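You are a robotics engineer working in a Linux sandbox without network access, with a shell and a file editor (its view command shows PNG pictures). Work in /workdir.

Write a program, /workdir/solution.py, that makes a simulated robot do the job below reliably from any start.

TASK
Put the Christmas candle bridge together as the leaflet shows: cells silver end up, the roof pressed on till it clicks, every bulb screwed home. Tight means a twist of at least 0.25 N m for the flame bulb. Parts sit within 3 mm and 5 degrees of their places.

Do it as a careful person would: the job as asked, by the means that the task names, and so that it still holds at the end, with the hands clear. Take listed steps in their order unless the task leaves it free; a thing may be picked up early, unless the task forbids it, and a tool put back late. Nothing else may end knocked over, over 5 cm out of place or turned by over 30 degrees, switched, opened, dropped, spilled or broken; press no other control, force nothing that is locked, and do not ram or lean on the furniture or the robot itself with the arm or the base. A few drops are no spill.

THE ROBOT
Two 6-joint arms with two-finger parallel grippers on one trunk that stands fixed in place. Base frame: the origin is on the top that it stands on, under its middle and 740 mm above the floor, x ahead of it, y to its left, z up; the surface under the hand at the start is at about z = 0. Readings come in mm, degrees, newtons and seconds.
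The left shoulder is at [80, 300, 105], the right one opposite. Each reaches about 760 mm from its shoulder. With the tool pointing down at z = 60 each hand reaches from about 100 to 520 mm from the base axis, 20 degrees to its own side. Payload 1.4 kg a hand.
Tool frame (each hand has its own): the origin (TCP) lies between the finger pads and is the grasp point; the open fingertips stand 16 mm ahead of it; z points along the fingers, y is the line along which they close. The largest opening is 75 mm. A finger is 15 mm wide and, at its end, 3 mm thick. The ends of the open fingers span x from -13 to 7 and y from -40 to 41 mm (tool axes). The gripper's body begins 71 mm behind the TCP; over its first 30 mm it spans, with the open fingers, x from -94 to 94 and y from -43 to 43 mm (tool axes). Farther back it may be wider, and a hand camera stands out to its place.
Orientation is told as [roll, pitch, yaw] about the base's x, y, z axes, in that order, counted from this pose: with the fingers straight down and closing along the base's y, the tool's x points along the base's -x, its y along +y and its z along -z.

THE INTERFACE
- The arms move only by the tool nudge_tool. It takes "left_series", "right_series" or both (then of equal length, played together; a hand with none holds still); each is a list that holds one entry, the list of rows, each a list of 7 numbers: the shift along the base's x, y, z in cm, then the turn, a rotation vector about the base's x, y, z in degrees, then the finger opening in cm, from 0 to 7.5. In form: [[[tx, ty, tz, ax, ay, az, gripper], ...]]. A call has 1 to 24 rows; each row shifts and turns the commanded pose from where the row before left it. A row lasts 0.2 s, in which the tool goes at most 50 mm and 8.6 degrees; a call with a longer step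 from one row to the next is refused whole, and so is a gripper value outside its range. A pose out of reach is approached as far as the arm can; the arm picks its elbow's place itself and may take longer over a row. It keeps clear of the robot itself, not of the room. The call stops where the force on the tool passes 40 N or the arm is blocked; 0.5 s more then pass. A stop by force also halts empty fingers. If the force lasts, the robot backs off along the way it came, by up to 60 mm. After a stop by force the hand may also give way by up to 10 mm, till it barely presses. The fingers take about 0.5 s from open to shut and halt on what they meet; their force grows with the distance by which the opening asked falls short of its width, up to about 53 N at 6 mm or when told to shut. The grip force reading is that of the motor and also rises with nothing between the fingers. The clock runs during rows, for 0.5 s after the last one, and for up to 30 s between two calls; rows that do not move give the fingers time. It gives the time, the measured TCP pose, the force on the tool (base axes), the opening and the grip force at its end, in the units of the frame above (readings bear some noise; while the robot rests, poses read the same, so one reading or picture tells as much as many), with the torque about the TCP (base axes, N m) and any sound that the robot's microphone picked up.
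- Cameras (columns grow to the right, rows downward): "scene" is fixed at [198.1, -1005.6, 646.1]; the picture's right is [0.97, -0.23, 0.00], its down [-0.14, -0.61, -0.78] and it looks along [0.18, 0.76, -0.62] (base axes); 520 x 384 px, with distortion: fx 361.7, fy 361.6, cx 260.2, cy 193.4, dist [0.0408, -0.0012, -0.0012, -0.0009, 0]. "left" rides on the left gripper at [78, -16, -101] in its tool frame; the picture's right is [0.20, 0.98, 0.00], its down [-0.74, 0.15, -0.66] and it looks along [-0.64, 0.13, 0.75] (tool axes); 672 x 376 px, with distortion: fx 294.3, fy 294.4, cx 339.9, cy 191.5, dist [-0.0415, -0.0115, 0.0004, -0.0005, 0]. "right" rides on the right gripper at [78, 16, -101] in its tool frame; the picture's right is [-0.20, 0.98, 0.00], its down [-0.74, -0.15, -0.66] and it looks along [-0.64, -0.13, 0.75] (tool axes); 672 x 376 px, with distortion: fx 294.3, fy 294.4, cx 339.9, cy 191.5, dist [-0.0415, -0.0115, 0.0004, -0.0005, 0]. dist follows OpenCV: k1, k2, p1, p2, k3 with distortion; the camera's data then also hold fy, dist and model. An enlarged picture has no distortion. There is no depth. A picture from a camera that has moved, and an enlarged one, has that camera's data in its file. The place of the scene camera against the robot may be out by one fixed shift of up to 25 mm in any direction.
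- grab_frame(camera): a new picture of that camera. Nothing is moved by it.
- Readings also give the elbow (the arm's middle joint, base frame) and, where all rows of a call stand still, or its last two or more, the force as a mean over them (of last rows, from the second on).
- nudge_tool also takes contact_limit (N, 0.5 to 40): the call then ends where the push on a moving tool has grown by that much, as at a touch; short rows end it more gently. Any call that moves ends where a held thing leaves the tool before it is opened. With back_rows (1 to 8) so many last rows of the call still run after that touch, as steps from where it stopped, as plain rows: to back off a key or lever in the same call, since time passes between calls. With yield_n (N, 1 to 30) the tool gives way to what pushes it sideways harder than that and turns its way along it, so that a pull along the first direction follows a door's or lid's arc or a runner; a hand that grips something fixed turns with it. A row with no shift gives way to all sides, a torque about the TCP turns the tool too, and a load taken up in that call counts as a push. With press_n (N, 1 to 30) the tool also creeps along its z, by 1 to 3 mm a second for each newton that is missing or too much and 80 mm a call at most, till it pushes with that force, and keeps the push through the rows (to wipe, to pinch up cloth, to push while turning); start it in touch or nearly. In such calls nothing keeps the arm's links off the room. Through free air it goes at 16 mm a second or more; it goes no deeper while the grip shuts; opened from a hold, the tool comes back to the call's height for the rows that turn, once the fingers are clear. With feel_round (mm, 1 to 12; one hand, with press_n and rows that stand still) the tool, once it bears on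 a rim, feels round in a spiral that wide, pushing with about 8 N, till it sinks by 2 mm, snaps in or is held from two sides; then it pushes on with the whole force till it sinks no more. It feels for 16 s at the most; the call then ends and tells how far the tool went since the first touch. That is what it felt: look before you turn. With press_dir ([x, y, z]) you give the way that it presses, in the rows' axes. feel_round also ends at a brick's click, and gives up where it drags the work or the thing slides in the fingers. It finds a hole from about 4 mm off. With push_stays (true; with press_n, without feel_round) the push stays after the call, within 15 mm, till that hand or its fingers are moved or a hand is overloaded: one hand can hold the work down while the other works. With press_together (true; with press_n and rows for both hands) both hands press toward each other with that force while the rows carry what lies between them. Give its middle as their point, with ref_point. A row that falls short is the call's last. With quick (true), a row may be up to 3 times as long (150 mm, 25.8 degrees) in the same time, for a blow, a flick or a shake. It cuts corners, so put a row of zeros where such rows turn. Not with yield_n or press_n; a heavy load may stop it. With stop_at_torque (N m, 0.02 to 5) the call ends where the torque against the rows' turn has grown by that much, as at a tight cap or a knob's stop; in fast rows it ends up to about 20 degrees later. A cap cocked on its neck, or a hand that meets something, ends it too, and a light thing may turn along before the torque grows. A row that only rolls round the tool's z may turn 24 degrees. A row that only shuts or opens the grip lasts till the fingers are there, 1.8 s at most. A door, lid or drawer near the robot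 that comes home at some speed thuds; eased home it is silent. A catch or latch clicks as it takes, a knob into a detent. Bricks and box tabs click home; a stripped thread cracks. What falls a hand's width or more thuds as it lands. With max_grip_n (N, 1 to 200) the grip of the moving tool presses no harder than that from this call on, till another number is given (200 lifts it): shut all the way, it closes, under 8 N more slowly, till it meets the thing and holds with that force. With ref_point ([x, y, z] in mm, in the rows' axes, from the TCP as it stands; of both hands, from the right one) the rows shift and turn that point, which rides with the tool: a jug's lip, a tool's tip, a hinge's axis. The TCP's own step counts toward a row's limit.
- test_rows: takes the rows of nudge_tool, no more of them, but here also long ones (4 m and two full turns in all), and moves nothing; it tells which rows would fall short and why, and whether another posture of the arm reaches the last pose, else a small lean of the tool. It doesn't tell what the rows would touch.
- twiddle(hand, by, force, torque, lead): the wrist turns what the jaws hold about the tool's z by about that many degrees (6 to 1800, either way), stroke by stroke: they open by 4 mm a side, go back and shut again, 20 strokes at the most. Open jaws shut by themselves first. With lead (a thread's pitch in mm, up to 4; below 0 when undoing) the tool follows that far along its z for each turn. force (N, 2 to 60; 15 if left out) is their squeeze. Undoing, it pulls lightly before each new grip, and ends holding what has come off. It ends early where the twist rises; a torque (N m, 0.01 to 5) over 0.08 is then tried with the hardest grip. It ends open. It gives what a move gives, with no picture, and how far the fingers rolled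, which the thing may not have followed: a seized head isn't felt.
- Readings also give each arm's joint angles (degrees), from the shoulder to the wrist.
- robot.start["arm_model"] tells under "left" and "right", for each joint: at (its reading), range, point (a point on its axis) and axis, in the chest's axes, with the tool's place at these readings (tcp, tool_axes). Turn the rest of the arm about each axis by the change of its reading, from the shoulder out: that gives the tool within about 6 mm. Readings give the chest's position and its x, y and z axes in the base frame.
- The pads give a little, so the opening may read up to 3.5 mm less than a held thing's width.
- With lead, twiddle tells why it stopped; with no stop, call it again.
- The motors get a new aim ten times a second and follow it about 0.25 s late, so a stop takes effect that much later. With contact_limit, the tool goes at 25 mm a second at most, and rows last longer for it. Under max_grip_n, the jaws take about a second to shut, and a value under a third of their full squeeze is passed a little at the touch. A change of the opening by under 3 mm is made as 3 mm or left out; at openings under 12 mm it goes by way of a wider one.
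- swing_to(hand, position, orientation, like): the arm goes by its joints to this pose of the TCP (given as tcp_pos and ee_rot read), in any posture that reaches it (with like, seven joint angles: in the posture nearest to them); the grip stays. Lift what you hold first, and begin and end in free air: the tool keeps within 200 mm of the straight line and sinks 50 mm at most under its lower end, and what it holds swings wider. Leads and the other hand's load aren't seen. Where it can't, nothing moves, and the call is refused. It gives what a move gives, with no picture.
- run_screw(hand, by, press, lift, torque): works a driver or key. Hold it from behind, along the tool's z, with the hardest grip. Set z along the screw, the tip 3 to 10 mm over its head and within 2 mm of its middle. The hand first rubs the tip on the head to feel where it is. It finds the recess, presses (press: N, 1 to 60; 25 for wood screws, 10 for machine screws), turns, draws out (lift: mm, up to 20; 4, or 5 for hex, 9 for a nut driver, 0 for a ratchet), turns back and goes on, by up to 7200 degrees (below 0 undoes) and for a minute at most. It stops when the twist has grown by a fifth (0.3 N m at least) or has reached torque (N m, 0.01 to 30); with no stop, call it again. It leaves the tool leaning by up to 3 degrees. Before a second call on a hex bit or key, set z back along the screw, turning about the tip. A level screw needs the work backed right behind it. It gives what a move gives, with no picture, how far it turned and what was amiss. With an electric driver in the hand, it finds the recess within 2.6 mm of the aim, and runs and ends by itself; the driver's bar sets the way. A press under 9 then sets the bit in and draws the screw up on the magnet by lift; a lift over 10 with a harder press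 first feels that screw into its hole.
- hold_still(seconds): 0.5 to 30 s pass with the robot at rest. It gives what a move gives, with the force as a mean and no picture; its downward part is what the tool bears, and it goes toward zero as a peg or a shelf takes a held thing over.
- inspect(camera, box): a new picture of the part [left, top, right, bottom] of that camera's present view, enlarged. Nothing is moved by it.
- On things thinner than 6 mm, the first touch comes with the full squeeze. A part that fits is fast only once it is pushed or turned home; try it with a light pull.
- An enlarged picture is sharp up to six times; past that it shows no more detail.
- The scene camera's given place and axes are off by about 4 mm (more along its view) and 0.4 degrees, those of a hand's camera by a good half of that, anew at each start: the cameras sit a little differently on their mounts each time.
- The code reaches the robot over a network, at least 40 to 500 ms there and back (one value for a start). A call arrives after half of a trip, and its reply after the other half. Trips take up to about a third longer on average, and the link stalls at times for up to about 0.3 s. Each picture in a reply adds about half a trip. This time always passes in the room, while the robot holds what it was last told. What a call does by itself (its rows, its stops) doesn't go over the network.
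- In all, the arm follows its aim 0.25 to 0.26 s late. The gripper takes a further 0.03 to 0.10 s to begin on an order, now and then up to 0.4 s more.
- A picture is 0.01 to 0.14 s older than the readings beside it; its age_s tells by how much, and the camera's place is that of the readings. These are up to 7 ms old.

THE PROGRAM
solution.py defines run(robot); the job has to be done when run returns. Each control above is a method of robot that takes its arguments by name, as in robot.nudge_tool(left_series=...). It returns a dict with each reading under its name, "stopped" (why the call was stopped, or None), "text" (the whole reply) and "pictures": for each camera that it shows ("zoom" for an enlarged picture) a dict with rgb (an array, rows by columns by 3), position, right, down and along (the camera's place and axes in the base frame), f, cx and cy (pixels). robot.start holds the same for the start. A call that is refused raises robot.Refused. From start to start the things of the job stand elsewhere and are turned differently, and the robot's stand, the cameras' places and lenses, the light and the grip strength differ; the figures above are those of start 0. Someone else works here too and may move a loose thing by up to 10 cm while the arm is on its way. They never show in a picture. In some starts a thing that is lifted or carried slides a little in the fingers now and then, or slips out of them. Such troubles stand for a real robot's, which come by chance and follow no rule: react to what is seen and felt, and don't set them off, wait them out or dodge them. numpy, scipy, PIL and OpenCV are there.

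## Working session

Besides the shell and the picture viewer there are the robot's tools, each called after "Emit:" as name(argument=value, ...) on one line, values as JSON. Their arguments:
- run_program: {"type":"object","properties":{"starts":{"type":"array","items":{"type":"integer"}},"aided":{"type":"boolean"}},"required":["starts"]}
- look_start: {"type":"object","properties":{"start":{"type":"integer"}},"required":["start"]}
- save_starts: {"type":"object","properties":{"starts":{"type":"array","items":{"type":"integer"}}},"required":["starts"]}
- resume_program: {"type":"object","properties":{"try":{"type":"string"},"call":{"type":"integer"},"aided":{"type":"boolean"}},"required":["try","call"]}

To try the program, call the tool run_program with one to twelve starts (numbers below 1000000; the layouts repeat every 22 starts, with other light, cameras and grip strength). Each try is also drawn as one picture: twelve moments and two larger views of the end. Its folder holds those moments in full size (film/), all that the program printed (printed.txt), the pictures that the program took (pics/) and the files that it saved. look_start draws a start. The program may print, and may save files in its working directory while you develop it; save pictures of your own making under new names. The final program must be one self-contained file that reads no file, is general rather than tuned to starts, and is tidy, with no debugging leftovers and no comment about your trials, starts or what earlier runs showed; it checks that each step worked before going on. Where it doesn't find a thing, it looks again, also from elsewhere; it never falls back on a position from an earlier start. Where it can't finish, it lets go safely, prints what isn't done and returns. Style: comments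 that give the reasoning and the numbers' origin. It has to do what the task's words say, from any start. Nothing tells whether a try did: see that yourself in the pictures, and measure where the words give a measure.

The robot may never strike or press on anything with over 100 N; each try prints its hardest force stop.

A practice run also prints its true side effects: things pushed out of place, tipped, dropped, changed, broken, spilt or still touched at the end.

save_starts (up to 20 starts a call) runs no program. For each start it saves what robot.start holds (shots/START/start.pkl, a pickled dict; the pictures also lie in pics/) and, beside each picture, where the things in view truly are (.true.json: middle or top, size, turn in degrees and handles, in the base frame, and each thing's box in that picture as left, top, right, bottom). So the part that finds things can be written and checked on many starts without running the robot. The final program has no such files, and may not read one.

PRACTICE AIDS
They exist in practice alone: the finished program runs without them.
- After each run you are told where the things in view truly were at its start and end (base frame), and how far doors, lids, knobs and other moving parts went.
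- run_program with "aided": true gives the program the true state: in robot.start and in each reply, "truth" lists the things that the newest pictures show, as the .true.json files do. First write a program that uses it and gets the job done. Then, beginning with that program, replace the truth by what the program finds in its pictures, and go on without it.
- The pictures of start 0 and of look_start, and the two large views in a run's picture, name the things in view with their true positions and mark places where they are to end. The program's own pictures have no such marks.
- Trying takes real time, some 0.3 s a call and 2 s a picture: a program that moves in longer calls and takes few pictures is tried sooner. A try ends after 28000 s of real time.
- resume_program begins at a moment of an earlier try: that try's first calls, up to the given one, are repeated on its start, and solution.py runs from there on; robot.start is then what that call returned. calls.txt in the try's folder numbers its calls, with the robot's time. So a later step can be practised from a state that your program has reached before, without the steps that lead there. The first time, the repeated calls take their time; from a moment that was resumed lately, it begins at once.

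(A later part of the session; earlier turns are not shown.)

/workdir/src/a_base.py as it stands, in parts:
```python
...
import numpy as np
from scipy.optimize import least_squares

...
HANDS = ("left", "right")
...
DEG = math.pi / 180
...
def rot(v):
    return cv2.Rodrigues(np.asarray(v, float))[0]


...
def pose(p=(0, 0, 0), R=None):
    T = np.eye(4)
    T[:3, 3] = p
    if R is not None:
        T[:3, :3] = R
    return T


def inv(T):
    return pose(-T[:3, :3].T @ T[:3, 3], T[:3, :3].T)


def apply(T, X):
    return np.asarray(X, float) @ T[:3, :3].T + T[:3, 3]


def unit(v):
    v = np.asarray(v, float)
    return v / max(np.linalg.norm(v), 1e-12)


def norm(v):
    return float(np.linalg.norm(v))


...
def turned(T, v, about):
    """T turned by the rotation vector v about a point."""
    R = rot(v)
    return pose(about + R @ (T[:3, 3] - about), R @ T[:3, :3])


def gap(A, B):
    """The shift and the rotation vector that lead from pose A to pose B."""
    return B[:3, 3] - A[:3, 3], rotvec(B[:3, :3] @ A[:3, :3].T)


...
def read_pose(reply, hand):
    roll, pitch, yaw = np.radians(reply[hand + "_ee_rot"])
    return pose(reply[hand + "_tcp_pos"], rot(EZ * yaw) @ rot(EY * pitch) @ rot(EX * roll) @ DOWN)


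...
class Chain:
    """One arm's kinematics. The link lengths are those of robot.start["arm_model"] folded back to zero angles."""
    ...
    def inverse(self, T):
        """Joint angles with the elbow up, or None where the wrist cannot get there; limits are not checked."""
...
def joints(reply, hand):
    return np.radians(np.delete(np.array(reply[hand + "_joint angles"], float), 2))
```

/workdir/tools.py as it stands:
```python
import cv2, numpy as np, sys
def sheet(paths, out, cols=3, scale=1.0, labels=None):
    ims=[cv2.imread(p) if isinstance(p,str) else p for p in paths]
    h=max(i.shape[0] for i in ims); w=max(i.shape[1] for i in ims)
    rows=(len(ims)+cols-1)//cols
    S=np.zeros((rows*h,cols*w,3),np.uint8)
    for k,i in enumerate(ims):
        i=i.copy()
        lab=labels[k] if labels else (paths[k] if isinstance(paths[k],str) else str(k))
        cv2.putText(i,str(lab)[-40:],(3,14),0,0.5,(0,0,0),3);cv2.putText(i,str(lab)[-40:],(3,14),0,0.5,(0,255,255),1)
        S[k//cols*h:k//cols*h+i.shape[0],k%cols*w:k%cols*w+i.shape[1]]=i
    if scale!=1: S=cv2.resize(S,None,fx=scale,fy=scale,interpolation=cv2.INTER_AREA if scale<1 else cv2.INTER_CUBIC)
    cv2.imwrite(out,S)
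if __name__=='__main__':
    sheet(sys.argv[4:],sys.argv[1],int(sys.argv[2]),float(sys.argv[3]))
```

View /workdir/tmp/a.png

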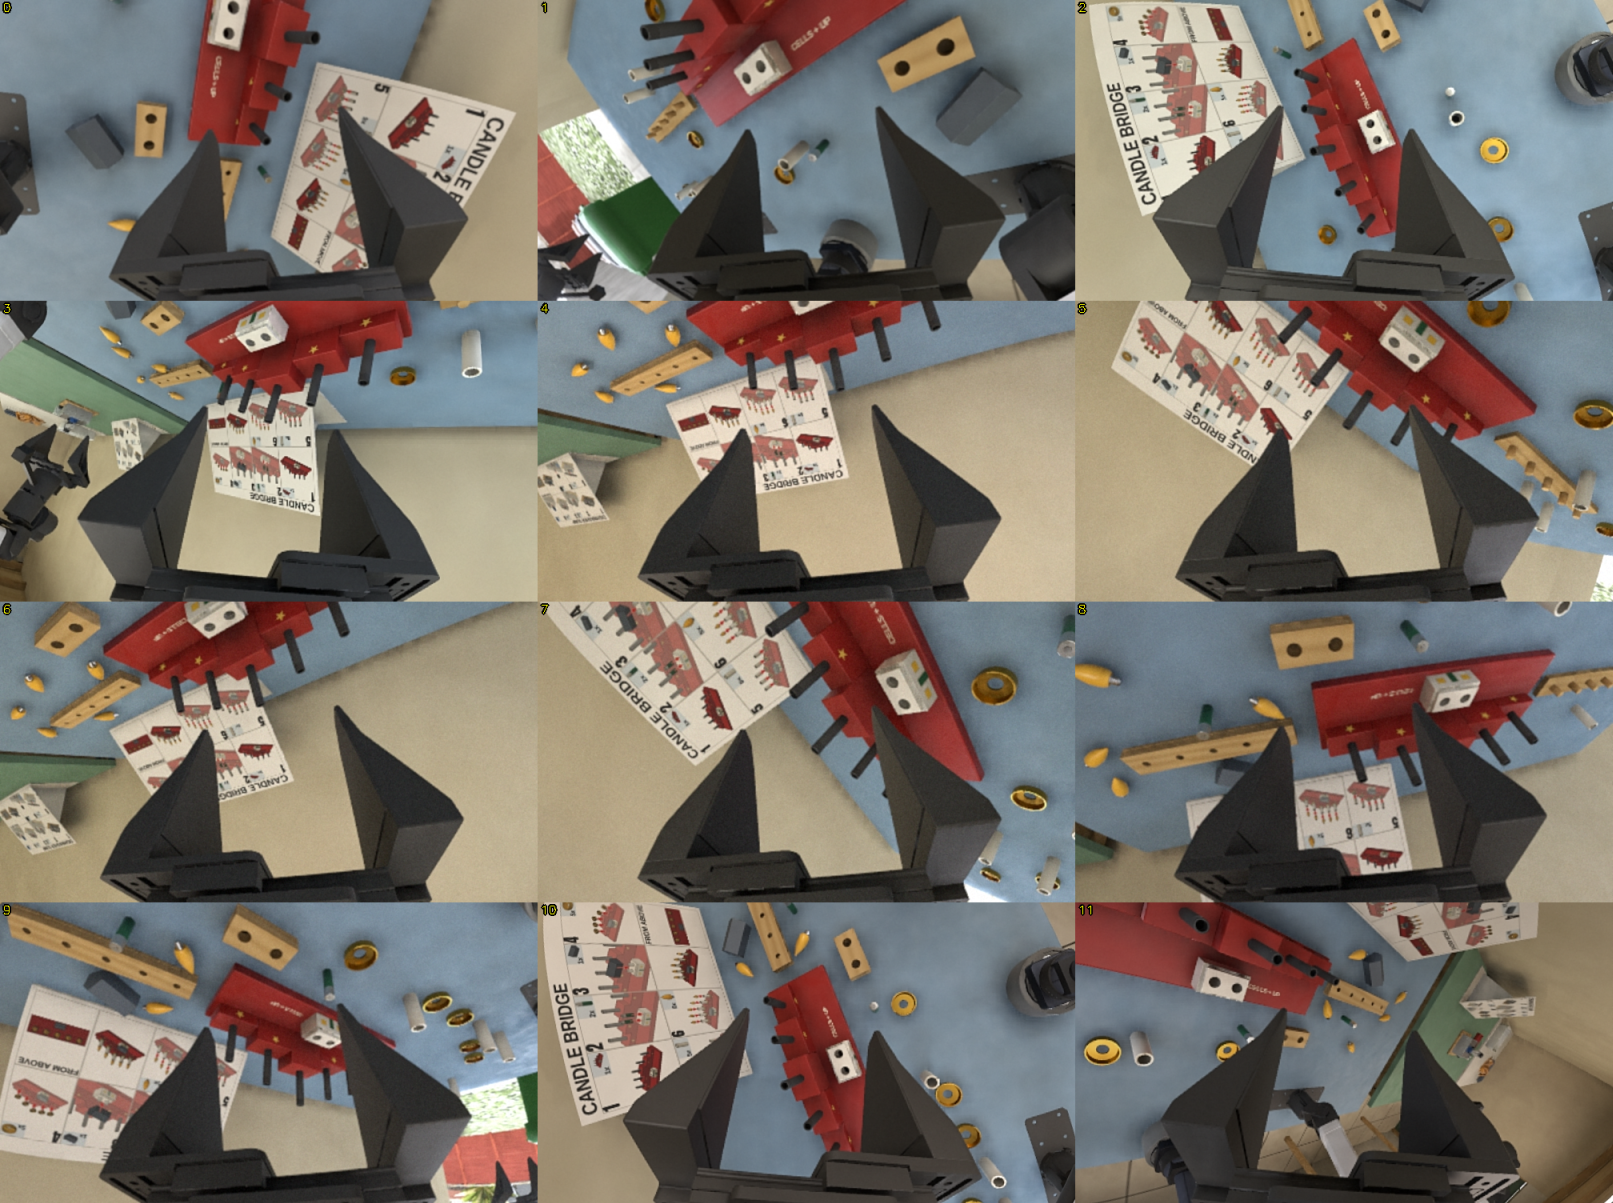

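```bash
cd /workdir; python3 - <<'E'
import pickle,cv2,numpy as np
from tools import sheet
ims=[]
for h in ('left','right'):
    L=[l for l in pickle.load(open(f'runs/007_start6/log.pkl','rb'))['log'] if l['tag']=='view' and l['hand']==h]
    A=np.array([l['pic']['rgb'] for l in L]); p=L[0]['pic']
    m=np.percentile(A,75,axis=0).astype(np.uint8)
    K=np.array([[p['f'],0,p['cx']],[0,p['fy'],p['cy']],[0,0,1]])
    m=cv2.undistort(m,K,p['dist'])
    m=(255*np.clip(m/150,0,1)**0.9).astype(np.uint8)[110:,80:600]
    ims.append(cv2.resize(cv2.cvtColor(m,cv2.COLOR_RGB2BGR),None,fx=2.5,fy=2.5,interpolation=cv2.INTER_CUBIC))
sheet(ims,'tmp/a.png',1); print(ims[0].shape)
E
```

```text
(665, 1300, 3)
```

View /workdir/tmp/a.png

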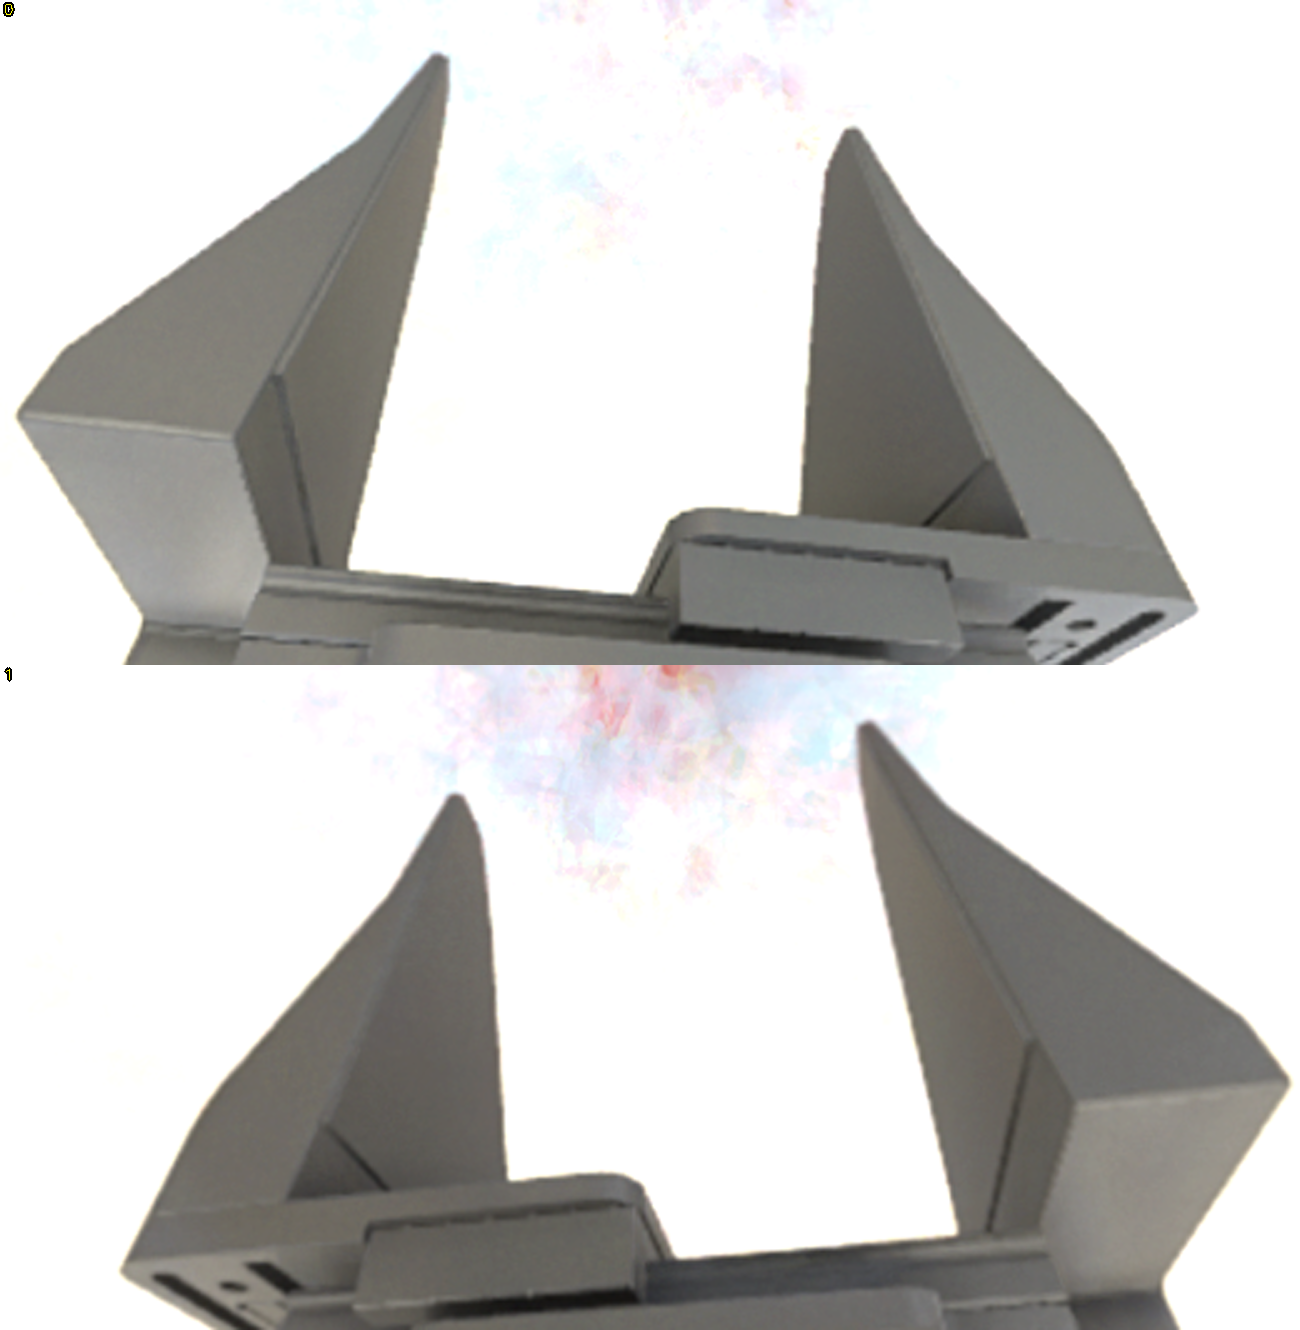

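```bash
cd /workdir; python3 - <<'E'
import sys,pickle; sys.path.insert(0,'src')
from a_base import *
for h in HANDS:
  M=[]
  for s in (6,16):
    L=[l for l in pickle.load(open(f'runs/007_start{s}/log.pkl','rb'))['log'] if l['hand']==h]
    for l in L:
        p=l['pic']; M.append(inv(read_pose(l['r'],h))@pose(p['position'],np.array([p['right'],p['down'],p['along']]).T))
  print(h,np.median(M,0).round(4)[:3].tolist(),np.std(M,0)[:3,3].round(2))
  if h=='left': C=np.median(M,0)
def bp(u,ax,val):
    u=(np.array(u)+.5)/2.5-.5+[80,110]; d=C[:3,:3]@[(u[0]-339.9)/294.3,(u[1]-191.5)/294.4,1]
    return (C[:3,3]+d*(val-C[ax,3])/d[ax]).round(1)
for u in [(445,57),(448,90),(348,567),(275,375),(233,437),(268,565),(318,567)]: print('Ain',u,bp(u,1,-37.5))
for u in [(850,130),(826,172),(801,515),(990,460),(1028,538),(928,525)]: print('Bin',u,bp(u,1,37.5))
for u in [(432,55),(362,138),(62,352),(18,413),(233,437),(857,128),(917,224),(1108,440),(1197,606),(678,513),(1028,538)]: print('x=5',u,bp(u,0,5))
E
```

```text
left [[0.2038, -0.7383, -0.6431, 78.0169], [0.979, 0.1536, 0.134, -16.2645], [-0.0002, -0.6565, 0.7543, -101.0331]] [0.76 1.99 0.85]
right [[-0.2032, -0.7391, -0.6421, 78.3766], [0.9791, -0.1523, -0.1332, 16.361], [0.0004, -0.6558, 0.7549, -100.4157]] [1.   1.8  0.87]
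Ain (445, 57) [  9.1 -37.5   9.5]
Ain (448, 90) [  0.1 -37.5  13.1]
Ain (348, 567) [-42.1 -37.5 -53.6]
Ain (275, 375) [ 18.9 -37.5 -62.3]
Ain (233, 437) [ 21.5 -37.5 -69.9]
Ain (268, 565) [ -0.7 -37.5 -70.4]
Ain (318, 567) [-22.2 -37.5 -61.7]
Bin (850, 130) [ 6.2 37.5 13.9]
Bin (826, 172) [-5.7 37.5 15.7]
Bin (801, 515) [-45.   37.5 -36.7]
Bin (990, 460) [ 10.3  37.5 -56.8]
Bin (1028, 538) [ 11.5  37.5 -66.2]
Bin (928, 525) [ -5.7  37.5 -56.9]
x=5 (432, 55) [  5. -41.  16.]
x=5 (362, 138) [  5.  -45.6 -10.5]
x=5 (62, 352) [  5.  -63.6 -53.4]
x=5 (18, 413) [  5.  -63.5 -60.6]
x=5 (233, 437) [  5.  -43.7 -60.8]
x=5 (857, 128) [ 5.  40.1 16.9]
x=5 (917, 224) [ 5.  44.8 -9.7]
x=5 (1108, 440) [  5.   60.6 -48.2]
x=5 (1197, 606) [  5.   60.9 -68.7]
x=5 (678, 513) [  5.    1.9 -64. ]
x=5 (1028, 538) [  5.   42.8 -62.8]
```

```bash
cd /workdir; python3 - <<'E'
import sys,pickle; sys.path.insert(0,'src')
from a_base import *
np.set_printoptions(suppress=True,linewidth=200)
for h in HANDS:
  M=[]
  for s in range(40):
    r=pickle.load(open(f'shots/{s}/start.pkl','rb')); p=r['pictures'][h]
    M.append(inv(read_pose(r,h))@pose(p['position'],np.array([p['right'],p['down'],p['along']]).T))
  print(h,np.mean(M,0).round(4)[:3].tolist(),np.std(M,0)[:3].round(4).tolist())
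  print(np.array(M)[:8,:3,3].round(1).tolist())
L=pickle.load(open(f'runs/007_start6/log.pkl','rb'))['log']
print([ (inv(read_pose(l['r'],l['hand']))@[*l['pic']['position'],1])[:3].round(1).tolist() for l in L[:14]])
E
```

```text
left [[0.203, -0.7386, -0.6428, 78.1621], [0.9792, 0.153, 0.1334, -16.2017], [-0.0001, -0.6565, 0.7543, -101.1419]] [[0.0011, 0.0006, 0.0007, 0.4816], [0.0002, 0.0011, 0.0009, 0.3523], [0.001, 0.0007, 0.0006, 0.1992]]
[[77.7, -16.5, -101.1], [78.4, -16.5, -101.1], [77.7, -16.0, -101.1], [78.5, -16.0, -100.8], [78.7, -16.0, -101.1], [77.7, -16.6, -101.3], [78.7, -16.5, -101.2], [78.3, -15.8, -101.3]]
right [[-0.2029, -0.7385, -0.643, 78.2701], [0.9792, -0.1532, -0.1331, 16.1837], [-0.0002, -0.6566, 0.7542, -100.1732]] [[0.0009, 0.0006, 0.0007, 0.6765], [0.0002, 0.0009, 0.0009, 0.854], [0.0009, 0.0007, 0.0006, 0.15]]
[[77.1, 16.6, -100.2], [78.0, 15.0, -100.1], [78.6, 17.6, -100.0], [78.7, 15.7, -100.2], [79.0, 15.5, -100.5], [77.3, 17.0, -100.2], [78.0, 14.8, -100.3], [79.4, 16.2, -100.1]]
[[77.3, 19.2, -102.0], [77.1, 15.6, -101.1], [77.1, 15.8, -100.8], [77.5, 16.3, -100.8], [76.9, 15.6, -101.5], [76.4, 16.1, -99.6], [79.5, 14.2, -100.5], [76.9, 17.9, -101.5], [78.1, 11.7, -99.6], [77.5, 18.2, -102.7], [79.3, 12.8, -100.4], [79.1, 15.4, -100.0], [79.5, 15.8, -100.7], [79.3, 16.1, -100.6]]
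```

```bash
cd /workdir; python3 - <<'E'
import sys,pickle; sys.path.insert(0,'src')
from a_base import *
np.set_printoptions(suppress=True,linewidth=200)
D=pickle.load(open(f'runs/007_start6/log.pkl','rb')); L=D['log']
M=np.array([[-0.2029, -0.7385, -0.643, 78.2], [0.9792, -0.1532, -0.1331, 16.2], [-0.0002, -0.6566, 0.7542, -100.17],[0,0,0,1]])
c=Chain(D['start'],'right')
for l in L[:16]:
    p=l['pic']; C=pose(p['position'],np.array([p['right'],p['down'],p['along']]).T); T=read_pose(l['r'],'right')
    d,w=gap(M,inv(T)@C); q=joints(l['r'],'right')
    print(l['tag'],d.round(1),np.degrees(w).round(2),np.degrees(c.inverse(C@inv(M))-q).round(2),np.degrees(q).round(),l['r']['right_ft_force'])
for s in (0,1,2,5,17,22,23):
    r=pickle.load(open(f'shots/{s}/start.pkl','rb')); print(s,r['right_tcp_pos'],r['right_ee_rot'],r['pictures']['right']['position'],r['pictures']['right']['along'])
E
```

```text
view [-0.9  3.  -1.9] [0.09 0.5  1.37] [-0.3   0.11 -0.16  0.43 -0.6   0.98] [ 3.  2. 73. 78. 50. 81.] [-2.8, 0.3, -3.0]
small [-1.1 -0.6 -1. ] [-0.07 -0.04  0.03] [-0.35  0.02  0.04  0.15 -0.11 -0.26] [ 2.  3. 73. 78. 49. 82.] [-2.5, 0.4, -2.9]
small [-1.1 -0.4 -0.7] [-0.01 -0.03  0.03] [-0.33  0.01  0.06  0.18 -0.14 -0.31] [ 2.  2. 74. 78. 49. 82.] [2.4, -0.9, 2.2]
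small [-0.7  0.1 -0.7] [-0.09 -0.06  0.16] [-0.19 -0.05  0.03  0.13 -0.07 -0.09] [ 3.  2. 74. 78. 49. 83.] [-2.1, -0.3, -2.0]
small [-1.3 -0.6 -1.3] [0.18 0.11 0.04] [-0.37  0.04 -0.1   0.52 -0.25 -0.55] [ 2.  2. 73. 78. 49. 82.] [-2.8, 1.2, -2.9]
view [-1.8 -0.1  0.5] [-0.15 -0.61  0.04] [-0.27 -0.24  0.17 -0.1   0.47 -0.05] [46. -6. 76. 72. 90. 93.] [1.2, 2.0, 2.0]
view [ 1.3 -2.  -0.3] [ 0.11  0.28 -1.14] [-0.11 -0.31  0.33 -0.25  0.2  -1.37] [ 58. -11. 102.  60. 121. -86.] [1.2, 2.2, 1.2]
view [-1.3  1.7 -1.3] [-0.07  0.34  1.19] [-0.35 -0.14  0.08  0.06 -0.56  0.77] [22. -6. 76. 80. 80. 83.] [-0.5, -0.4, -1.4]
view [-0.1 -4.5  0.6] [-0.01 -0.52 -1.37] [-0.64 -0.23  0.06 -0.33 -0.32 -1.85] [ 28. -37. 115.  67.  86.  10.] [0.4, 0.5, 1.0]
view [-0.7  2.  -2.5] [0.15 0.63 1.2 ] [-0.41  0.03 -0.08  0.6  -0.7   0.56] [-1. -8. 86. 80. 50. 84.] [-2.3, 0.9, -3.2]
view [ 1.1 -3.4 -0.2] [ 0.38 -0.07 -1.06] [-0.33 -0.22  0.13 -0.25  0.11 -1.44] [ 37. -34. 110.  65. 101. -30.] [0.9, 0.4, 2.5]
small [ 0.9 -0.8  0.1] [0.05 0.02 0.01] [-0.45 -0.09  0.07 -0.   -0.26 -0.32] [ 37. -33. 111.  64. 101. -32.] [-0.6, 0.2, -0.8]
small [ 1.3 -0.4 -0.5] [0.15 0.12 0.04] [-0.38 -0.25  0.14 -0.04 -0.1  -0.25] [ 38. -34. 111.  64. 102. -31.] [1.4, 0.5, 1.5]
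small [ 1.1 -0.1 -0.4] [0.09 0.1  0.06] [-0.29 -0.16  0.11  0.05 -0.11 -0.18] [ 39. -33. 110.  64. 102. -31.] [-0.3, -0.5, -1.5]
small [ 1.1 -1.1 -0.3] [-0.05 -0.06 -0.08] [-0.71 -0.17  0.02 -0.01 -0.54 -0.67] [ 36. -34. 111.  64. 101. -32.] [1.2, 1.9, 1.8]
view [ 1.4 -1.3 -0.7] [ 0.34  0.27 -0.67] [-0.17 -0.28  0.17 -0.26  0.29 -0.98] [ 65. -40. 125.  49. 124. -77.] [-0.1, 1.3, 2.8]
0 [399.9, -295.2, 130.7] [0.9, -0.5, -1.0] [ 322.2 -278.8  230.5] [ 0.6471 -0.1324 -0.7508]
1 [399.4, -298.4, 130.6] [-0.1, -0.3, -0.4] [ 321.  -282.7  230.3] [ 0.6462 -0.1389 -0.7504]
2 [399.3, -298.0, 130.9] [0.4, -0.4, 0.4] [ 319.9 -281.7  230.5] [ 0.649  -0.1241 -0.7506]
5 [399.7, -294.9, 130.7] [1.0, -0.5, -0.8] [ 321.7 -278.6  230.5] [ 0.647  -0.1289 -0.7514]
17 [400.1, -294.1, 131.8] [1.0, -0.6, -0.8] [ 320.3 -278.   231.6] [ 0.6489 -0.1296 -0.7498]
22 [399.8, -294.9, 131.0] [0.9, -0.4, -1.0] [ 321.1 -277.8  230.5] [ 0.6478 -0.1327 -0.7502]
23 [399.2, -298.5, 130.7] [-0.1, -0.3, -0.4] [ 319.9 -282.4  230.3] [ 0.6466 -0.1368 -0.7504]
```

```bash
cd /workdir; sed -i 's/^from scipy.optimize import least_squares/from scipy.optimize import least_squares\nfrom scipy.spatial import ConvexHull/' src/a_base.py
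cat > src/b_track.py <<'E'


# ---------------------------------------------------------------- shapes

class Solid:
    """A convex piece of a thing: corners for its outline, faces for what it hides."""

    def __init__(self, corners, colour=None, coarse=None):
        self.corners, self.colour = np.array(corners, float), colour
        faces = ConvexHull(self.corners if coarse is None else coarse).equations
        self.faces = np.unique(faces.round(4), axis=0)
        self.centre = (self.corners.min(0) + self.corners.max(0)) / 2
        self.radius = np.linalg.norm(self.corners - self.centre, axis=1).max()

    def hides(self, eye, X):
        """Which points lie behind this solid by more than 1 mm, seen from the eye."""
        ray = X - eye
        rate, room = ray @ self.faces[:, :3].T, -(self.faces[:, :3] @ eye + self.faces[:, 3])
        t = room / np.where(np.abs(rate) < 1e-9, 1e-9, rate)
        enter, leave = np.where(rate < 0, t, 0).max(1), np.where(rate >= 0, t, 9).min(1)
        return (enter < leave) & (enter < 1 - 1.0 / np.linalg.norm(ray, axis=1))

    def distance(self, X):
        """A lower bound of the points' distance from the solid; below zero inside."""
        return (X @ self.faces[:, :3].T + self.faces[:, 3]).max(-1)


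class Rim:
    """The round mouth of a hole, seen from the side that `facing` points to along z."""

    def __init__(self, centre, radius, colour, facing=1):
        self.centre, self.radius, self.colour, self.facing = np.array(centre, float), radius, colour, facing
        self.corners = ring(radius, 0, 32) + centre


def ring(radius, z, n):
    a = np.arange(n) * 2 * math.pi / n
    return np.c_[radius * np.cos(a), radius * np.sin(a), np.full(n, float(z))]


def lathe(profile, colour=None, at=(0, 0, 0)):
    """A turned solid from (radius, z) pairs."""
    fine, coarse = (np.vstack([ring(r, z, n) for r, z in profile]) + at for n in (40, 12))
    return Solid(fine, colour, coarse)


def block(lo, hi, colour=None, bevel=0.0):
    lo, hi = np.array(lo, float), np.array(hi, float)
    signs = np.array([[i, j, k] for i in (-1, 1) for j in (-1, 1) for k in (-1, 1)])
    sharp = (lo + hi) / 2 + signs * (hi - lo) / 2
    if not bevel:
        return Solid(sharp, colour)
    fan = np.array([unit([i, j, k]) for i in (0, 1) for j in (0, 1) for k in (0, 1) if i + j + k])
    return Solid(np.vstack([c + bevel * s * (fan - 1) for c, s in zip(sharp, signs)]), colour, sharp)


# ---------------------------------------------------------------- pictures

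def feature(rgb, colour):
    """A measure that is higher on a thing of this colour than on what surrounds it; ratios, so light matters little."""
    r, g, b = rgb[..., 0] + 4, rgb[..., 1] + 4, rgb[..., 2] + 4
    if colour == "red":
        return np.clip((1 - np.maximum(g, b) / r - 0.3) / 0.3, 0, 1)
    if colour == "dark":
        return -np.log(np.maximum(np.maximum(r, g), b))
    if colour == "white":
        return np.log(np.minimum(np.minimum(r, g), b)) - 3 * np.clip(b / r - 1, 0, 0.3)
    if colour == "yellow":
        return np.clip((1 - b / g - 0.05) / 0.6, -0.2, 1)
    if colour == "wood":
        return np.clip((1 - b / g + 0.15) / 0.45, 0, 1)
    if colour == "green":
        return np.clip((1 - r / g - 0.15) / 0.4, 0, 1)
    return -np.clip(np.abs(np.log(b / r)) / 0.35, 0, 1.5)


class Picture:
    """An undistorted picture; T is the camera's pose (right, down, along) as well as it is known."""
    maps = {}

    def __init__(self, data):
        rgb = np.ascontiguousarray(data["rgb"])
        self.h, self.w = rgb.shape[:2]
        self.f, self.c = float(data["f"]), np.array([data["cx"], data["cy"]], float)
        if "dist" in data:
            key = (self.w, self.f, *self.c, *data["dist"])
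            if key not in self.maps:
                K, flat = ([[self.f, 0, self.c[0]], [0, fy, self.c[1]], [0, 0, 1]] for fy in (data["fy"], self.f))
                self.maps[key] = cv2.initUndistortRectifyMap(np.array(K), np.array(data["dist"], float), None,
                                                             np.array(flat), (self.w, self.h), cv2.CV_32FC1)
            rgb = cv2.remap(rgb, *self.maps[key], cv2.INTER_CUBIC, borderMode=cv2.BORDER_REPLICATE)
        self.rgb = rgb.astype(np.float32)
        u, _, v = np.linalg.svd(np.array([data["right"], data["down"], data["along"]], float).T)
        self.given = pose(data["position"], u @ v)
        self.T = self.given
        self.covered = np.zeros((self.h, self.w), np.uint8)

    def pixels(self, C):
        return self.c + self.f * C[..., :2] / np.maximum(C[..., 2:], 1.0)

    def project(self, X):
        return self.pixels(apply(inv(self.T), X))

    def rays(self, uv):
        d = (np.asarray(uv, float) - self.c) / self.f
        return np.concatenate([d, np.ones_like(d[..., :1])], -1) @ self.T[:3, :3].T

    def on_level(self, uv, z):
        d = self.rays(uv)
        return self.T[:3, 3] + d * (z - self.T[2, 3]) / np.minimum(d[..., 2:], -1e-3)

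    def shows(self, uv, border=3):
        """Which pixels lie in the picture and are not covered by the hand's own fingers."""
        u, v = np.round(uv[..., 0]).astype(int), np.round(uv[..., 1]).astype(int)
        ok = (u >= border) & (v >= border) & (u < self.w - border) & (v < self.h - border)
        return ok & (self.covered[np.clip(v, 0, self.h - 1), np.clip(u, 0, self.w - 1)] == 0)

    def outline(self, corners, T):
        """The outline of a convex solid at pose T, as points in the camera's axes; None if it is out of sight."""
        C = apply(inv(self.T) @ T, corners)
        near = 0.3 * np.linalg.norm(C, axis=1).min() + 1
        front = C[:, 2] > near
        if front.sum() < 3:
            return None
        if not front.all():
            a, b = C[front][::1 + front.sum() // 30, None], C[~front][None, ::1 + (~front).sum() // 30]
            cut = a + (b - a) * (a[..., 2:] - near) / (a[..., 2:] - b[..., 2:])
            C = np.vstack([C[front], cut.reshape(-1, 3)])
        uv = self.pixels(C)
        if (uv.max(0) < 0).any() or (uv.min(0) > (self.w, self.h)).any():
            return None
        return C[cv2.convexHull(uv.astype(np.float32), returnPoints=False).ravel()]

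    def paint(self, mask, solids, T, value=1):
        for s in solids:
            C = self.outline(s.corners, T) if isinstance(s, Solid) else None
            if C is not None:
                cv2.fillConvexPoly(mask, np.round(self.pixels(C).clip(-8e3, 8e3) * 8).astype(np.int32), value, shift=3)
        return mask

    def blank(self):
        return np.zeros((self.h, self.w), np.uint8)


# ---------------------------------------------------------------- fitting a model's edges to pictures

def edge_points(pic, pieces, T, others, spacing):
    """Points (thing's axes), outward normals (picture) and colours of the edges that the camera can see."""
    to_thing = inv(T) @ pic.T
    eye = to_thing[:3, 3]
    found, polygons = [], {}
    for k, s in enumerate(pieces):
        if isinstance(s, Rim) and s.facing * unit(eye - s.centre)[2] < 0.25:
            continue
        C = pic.outline(s.corners, T) if s.colour else None
        if C is None or len(C) < 3:
            continue
        uv = pic.pixels(C)
        if isinstance(s, Solid):
            polygons[k] = uv
        side = np.roll(uv, -1, 0) - uv
        length = np.linalg.norm(side, axis=1) + 1e-9
        ends = np.cumsum(length)
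        at = np.arange(spacing / 2, ends[-1], min(spacing, ends[-1] / 16))
        i = np.searchsorted(ends, at)
        j = (i + 1) % len(C)
        t = (1 - (ends[i] - at) / length[i])[:, None]
        t = t * C[i, 2:] / (t * C[i, 2:] + (1 - t) * C[j, 2:])
        P, n = C[i] + t * (C[j] - C[i]), np.c_[side[i, 1], -side[i, 0]] / length[i, None]
        p = pic.pixels(P)
        ok = pic.shows(p + 2 * n) & pic.shows(p - 2 * n)
        found.append((apply(to_thing, P[ok]), p[ok], n[ok], np.full(ok.sum(), k)))
    if not found:
        return np.zeros((0, 3)), np.zeros((0, 2)), np.zeros((0, 2)), np.zeros(0, int)
    X, uv, n, owner = (np.concatenate(a) for a in zip(*found))
    keep = np.ones(len(X), bool)
    # An outline in front of another piece of its own colour does not show.
    for colour in {pieces[k].colour for k in polygons}:
        same = [k for k in polygons if pieces[k].colour == colour]
        if len(same) > 1:
            mask = pic.blank()
            for k in same:
                cv2.fillConvexPoly(mask, np.round(polygons[k].clip(-8e3, 8e3) * 8).astype(np.int32), 1, shift=3)
            u, v = np.round(uv + 2.5 * n).astype(int).clip(0, (pic.w - 1, pic.h - 1)).T
            keep &= ~(np.isin(owner, same) & (mask[v, u] > 0))
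    for solids, S in [(pieces, T), *others]:
        M = inv(S) @ T
        e, Y = apply(M, eye), apply(M, X)
        rays = (Y - e) / np.linalg.norm(Y - e, axis=1)[:, None]
        for k, s in enumerate(solids):
            if isinstance(s, Solid):
                d = s.centre - e
                near = keep & (d @ d - (rays @ d) ** 2 < s.radius ** 2)
                if solids is pieces:
                    near &= owner != k
                if near.any():
                    keep[near] = ~s.hides(e, Y[near])
    return X[keep], uv[keep], n[keep], owner[keep]


def find_edges(pic, uv, n, colours, reach):
    """For each point, how far along its normal the colour's edge lies, and whether one was found."""
    steps = np.arange(-reach - 3, reach + 4)
    at = (uv[:, None] + steps[None, :, None] * n[:, None]).astype(np.float32)
    along = np.c_[-n[:, 1], n[:, 0]].astype(np.float32)[:, None]
    rgb = sum(cv2.remap(pic.rgb, at + k * along, None, cv2.INTER_LINEAR, borderMode=cv2.BORDER_REPLICATE)
              for k in (-1, 0, 1)) / 3
    F = np.zeros(rgb.shape[:2], np.float32)
    for colour in set(colours):
        rows = colours == colour
        F[rows] = feature(rgb[rows], colour)
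    fall = np.minimum((F[:, 1:-5] + F[:, 2:-4] - F[:, 4:-2] - F[:, 5:-1]) / 2, 0.9) + 0.05 * (F[:, 2:-4] - F[:, 4:-2])
    fall = fall * pic.shows(at[:, 5:-1]) * pic.shows(at[:, 1:-5])
    best = np.argmax(fall * (1 - 0.5 * (steps[3:-3] / (reach + 1)) ** 2), 1)
    rows = np.arange(len(uv))
    # The share of the inner colour in the pixels across the edge places it to a fraction of a pixel.
    window = rgb[rows[:, None], best[:, None] + np.arange(7)]
    inner, outer = window[:, :2].mean(1), window[:, 5:].mean(1)
    step = inner - outer
    share = np.einsum("nkc,nc->nk", window[:, 1:6] - outer[:, None], step) / ((step * step).sum(1)[:, None] + 1e-3)
    good = (fall[rows, best] > 0.17) & (np.linalg.norm(step, axis=1) > 10)
    return best - reach - 2.5 + share.clip(-0.1, 1.1).sum(1), good


class Fit:
    """A fitted pose: info is the inverse covariance of (shift, turn about the thing's origin) in base axes."""

    def __init__(self, T, info, hits, total):
        self.T, self.info, self.hits, self.total = T, info, hits, total
        self.share = hits / max(total, 1)


def fit_edges(views, pieces, T, prior, reaches, spacing=5.0):
    """Move a model until its edges lie on those in the pictures.

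    views holds (picture, what else stands in it); prior is the inverse covariance of the pose given;
    reaches are the search widths in pixels, from coarse to fine."""
    start = T
    names = np.array([str(s.colour) for s in pieces])
    info, hits, total = np.zeros((6, 6)), 0, 0
    for reach in reaches:
        J, miss, total = [], [], 0
        for pic, others in views:
            X, uv, n, owner = edge_points(pic, pieces, T, others, spacing)
            total += len(X)
            if len(X) == 0:
                continue
            d, good = find_edges(pic, uv, n, names[owner], reach)
            arm = X[good] @ T[:3, :3].T
            C = apply(inv(pic.T), arm + T[:3, 3])
            g = np.c_[n[good], -(n[good] * C[:, :2]).sum(1) / C[:, 2]] * pic.f / C[:, 2:] @ pic.T[:3, :3].T
            J.append(np.c_[g, np.cross(arm, g)])
            miss.append(d[good])
        if sum(len(m) for m in miss) < 6:
            return Fit(T, np.zeros((6, 6)), 0, total)
        J, miss = np.vstack(J), np.concatenate(miss)
        away = np.concatenate(gap(start, T))
        move = np.zeros(6)
        for scale in np.geomspace(reach, max(0.2 * reach, 0.6), 5):
            r = miss - J @ move
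            # Neighbouring edge points share their errors, so many count for little more than forty.
            w = 1 / (1 + (r / scale) ** 2) ** 2 / max(0.4, 0.1 * reach) ** 2 / (1 + len(r) / 40)
            info = (J * w[:, None]).T @ J
            move = np.linalg.solve(info + prior, J.T @ (w * miss) - prior @ away)
        T = pose(T[:3, 3] + move[:3], rot(move[3:]) @ T[:3, :3])
        hits = int((np.abs(miss - J @ move) < 1.3).sum())
    return Fit(T, info, hits, total)


def spread(shift, turn, R=None):
    """An inverse covariance from standard errors (mm, degrees), which are along the axes R if given."""
    S = np.diag(1 / np.r_[np.ones(3) * shift, np.ones(3) * turn * DEG] ** 2)
    if R is None:
        return S
    B = np.kron(np.eye(2), R)
    return B @ S @ B.T
E
cat > dev.py <<'E'
import sys,pickle,json,glob,os,time,re
import numpy as np, cv2
np.set_printoptions(suppress=True,linewidth=200,precision=2)
from tools import sheet
def load(*names):
    g={}
    exec(compile(''.join(open(f'/workdir/src/{n}.py').read() for n in names),'lib','exec'),g)
    return g
def loadpic(path):
    d=json.load(open(path[:-4]+'.json')); d['rgb']=cv2.cvtColor(cv2.imread(path),cv2.COLOR_BGR2RGB); return d
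def overlay(g,pic,items,k=1,others=(),check=True):
    im=cv2.resize(cv2.cvtColor(pic.rgb.clip(0,255).astype(np.uint8),cv2.COLOR_RGB2BGR),None,fx=k,fy=k,interpolation=cv2.INTER_CUBIC)
    for pieces,T in items:
        X,uv,n,o=g['edge_points'](pic,pieces,T,others,4)
        if not len(X): continue
        d,good=g['find_edges'](pic,uv,n,np.array([str(s.colour) for s in pieces])[o],3)
        for p,a,b in zip(uv,d,good):
            cv2.circle(im,tuple(np.round(((p+.5)*k-.5)*8).astype(int).tolist()),8,(0,255,0) if b and abs(a)<1.3 else (255,0,255),-1,shift=3)
    return im
E
cat > tmp/cal1.py <<'E'
from dev import *
g=load('a_base','b_track'); globals().update(g)
B0=dict(hb=14,xf=-97,xb=27,L=187,p=72,h0=82,dh=24,lp=66,rp=7.2,rh=5,sw=22.5,sl=35.5,cx=-71,cl=34,cw=20,ch=40,ll=30,lw=16.5,lh=49,hy=16,hr=7.8)
def model(P):
    G=type('P',(),P); S=[block((G.xf,-G.L,0),(G.xb,G.L,G.hb),'red',1.5)]
    for k in range(-2,3):
        H=G.h0-G.dh*abs(k)
        S+=[block((-G.sw,k*G.p-G.sl,G.hb-3),(G.sw,k*G.p+G.sl,H),'red',1.5),lathe([(G.rp,H),(G.rp,H+G.lp)],'dark',(0,k*G.p,0)),Rim((0,k*G.p,H+G.lp),G.rh,'dark')]
    S+=[block((G.cx-G.cw,-G.cl,G.hb),(G.cx+G.cw,G.cl,G.ch),'white'),block((G.cx-G.lw,-G.ll,G.ch),(G.cx+G.lw,G.ll,G.lh),'white')]
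    S+=[Rim((G.cx,y*G.hy,G.lh),G.hr,'dark') for y in (-1,1)]
    return S
def views(s):
    D=pickle.load(open(f'runs/007_start{s}/log.pkl','rb')); out=[]
    for h in HANDS:
        L=[l for l in D['log'] if l['hand']==h]
        if not L: continue
        P=[Picture(l['pic']) for l in L]
        m=np.percentile(np.array([p.rgb.max(2) for p in P]),85,axis=0)<112; m[:120]=0
        m=cv2.dilate(cv2.morphologyEx(m.astype(np.uint8),cv2.MORPH_CLOSE,np.ones((9,9),np.uint8)),np.ones((5,5),np.uint8))
        for l,p in zip(L,P): p.covered=m; l['P']=p; out.append(l)
    return D,out
def coarse(p,S,T):
    red=(feature(p.rgb,'red')>0.5).astype(np.float32)*2-1; red[p.covered>0]=0
    m=p.paint(p.blank(),[s for s in S if s.colour=='red'],T); m=p.paint(m,[s for s in S if s.colour!='red'],T,0).astype(np.float32)
    a=cv2.copyMakeBorder(red,60,60,60,60,cv2.BORDER_CONSTANT,value=0)
    c=cv2.matchTemplate(a[::3,::3].copy(),m[::3,::3].copy(),cv2.TM_CCORR); v,u=np.unravel_index(c.argmax(),c.shape)
    w=p.T[:3,:3]@np.array([-(v*3-60),(u*3-60),0])/p.f*0.85
    return turned(T,w,p.T[:3,3])
if __name__=='__main__':
    S=model(B0); ims=[]
    for s,xy in ((6,(409,-38.5)),(7,(409,-330)),(16,(409,-50))):
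        D,L=views(s); t=time.time()
        for l in L:
            p=l['P']; T=coarse(p,S,pose((*xy,0)))
            f=fit_edges([(p,[])],S,T,spread(30,6),(30,30,20,20,12,8,5,3,3),7); l['fit']=f.T; l['share']=f.share; l['info']=f.info
        print(s,(time.time()-t)/len(L),np.array([l['share'] for l in L]))
        ims+=[overlay(g,l['P'],[(S,l['fit'])]) for l in L[1:90:37]]
        pickle.dump([(l['fit'],l['share']) for l in L],open(f'tmp/fit{s}.pkl','wb'))
    sheet(ims[:6],'tmp/a.png',2,1.1)
E
PYTHONPATH=. python3 tmp/cal1.py
```

```text
Traceback (most recent call last):
  File "/workdir/tmp/cal1.py", line 1, in <module>
    from dev import *
  File "/workdir/dev.py", line 2, in <module>
    import numpy as np, cv2
ModuleNotFoundError: No module named 'cv2'
```

View /workdir/tmp/a.png

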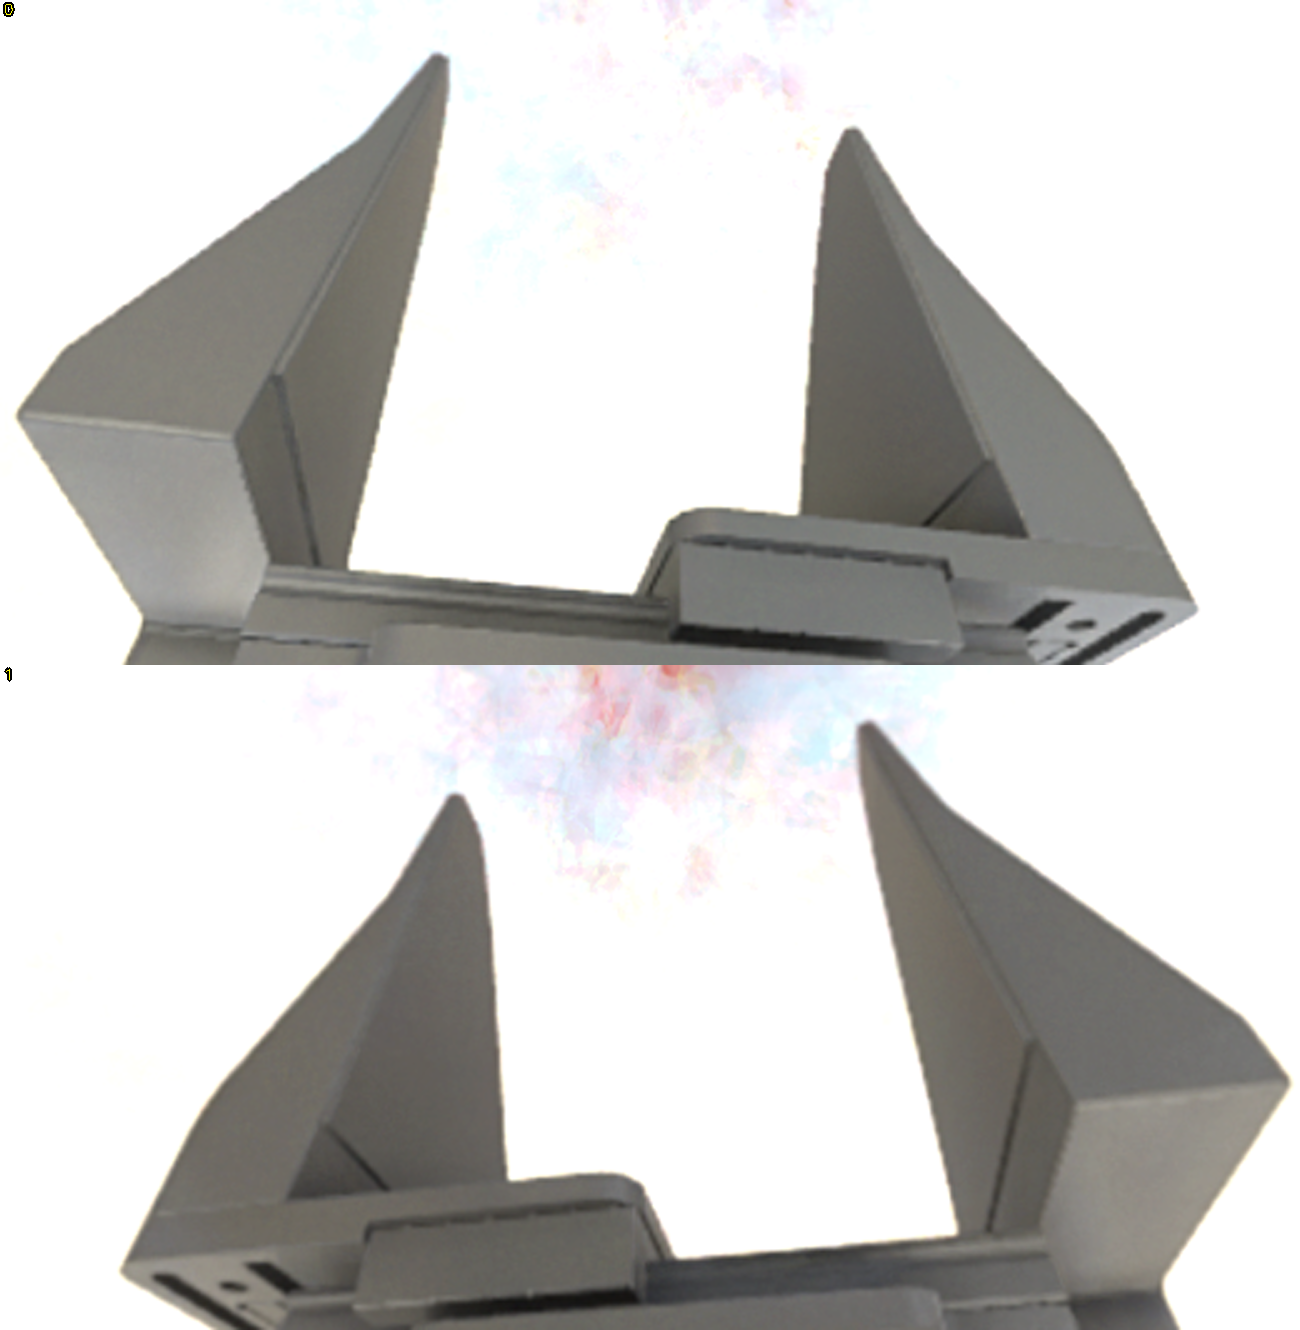

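```bash
cd /workdir; cat > py <<'E'
#!/bin/bash
cd /workdir; OMP_NUM_THREADS=1 OPENBLAS_NUM_THREADS=1 PYTHONPATH=/workdir:/workdir/tmp:$PYTHONPATH exec python3 "$@"
E
chmod +x py; ./py tmp/cal1.py
```

```text
6 0.0449066698551178 [0.84 0.82 0.81 0.83 0.82 0.96 0.89 0.94 0.78 0.86 0.85 0.83 0.87 0.86 0.84 0.87 0.81 0.88 0.94 0.92 0.87 0.88 0.87 0.88 0.88 0.9  0.9  0.87 0.91 0.92 0.87 0.84 0.84 0.83 0.85 0.91 0.82 0.85 0.94
 0.8  0.8  0.83 0.82 0.82 0.84 0.9  0.82 0.93 0.83 0.87 0.92 0.93 0.9  0.91 0.91 0.8  0.93 0.95 0.78 0.93 0.85 0.86 0.88 0.87 0.85 0.94 0.85 0.94 0.81 0.9  0.81 0.79 0.8  0.79 0.81 0.91 0.92 0.9
 0.92 0.84 0.87 0.86 0.85 0.86 0.85 0.75 0.89 0.87 0.84 0.89 0.84 0.83 0.83 0.86 0.84 0.87 0.82 0.87 0.81 0.89 0.87 0.87 0.9  0.87 0.88 0.95 0.9  0.89 0.87 0.81 0.81 0.81 0.78 0.82 0.82 0.95 0.84
 0.76 0.41 0.84]
7 0.043752074241638184 [0.9  0.88 0.87 0.92 0.9  0.91 0.95 0.94 0.84 0.85 0.81 0.81 0.83 0.82 0.8  0.83 0.81 0.96 0.81 0.8  0.83 0.79 0.81 0.82 0.82 0.96 0.95 0.87 0.85 0.89 0.95 0.95 0.96 0.94 0.96 0.95 0.92 0.85 0.96
 0.92 0.86 0.87 0.83 0.78 0.86 0.93 0.92 0.81 0.74 0.88 0.83 0.82 0.82 0.83 0.85 0.71 0.83 0.96 0.75 0.88]
16 0.04006708264350891 [0.71 0.71 0.73 0.74 0.74 0.95 0.88 0.93 0.88 0.84 0.98 0.93 0.94 0.96 0.96 0.95 0.52 0.84 0.83 0.85 0.39 0.91 0.84 0.89 0.9  0.96 0.94 0.87 0.92 0.93 0.88 0.88 0.88 0.88 0.83 0.89 0.35 0.76 0.93
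 0.8  0.84 0.88 0.88 0.85 0.88 0.94 0.88 0.84 0.91 0.91 0.94 0.97 0.96 0.96 0.96 0.82 0.52 0.94 0.78 0.92 0.88 0.85 0.85 0.87 0.88 0.79 0.89 0.8  0.82 0.87 0.78 0.79 0.79 0.81 0.8  0.94 0.79 0.38
 0.92 0.85 0.84 0.85 0.87 0.83 0.86 0.8  0.91 0.85 0.84 0.92 0.87 0.87 0.82 0.85 0.88 0.91 0.78 0.83 0.6  0.84 0.88 0.86 0.85 0.83 0.86 0.3  0.86 0.84 0.94 0.8  0.77 0.79 0.76 0.77 0.79 0.88 0.91
 0.92 0.92 0.89]
```

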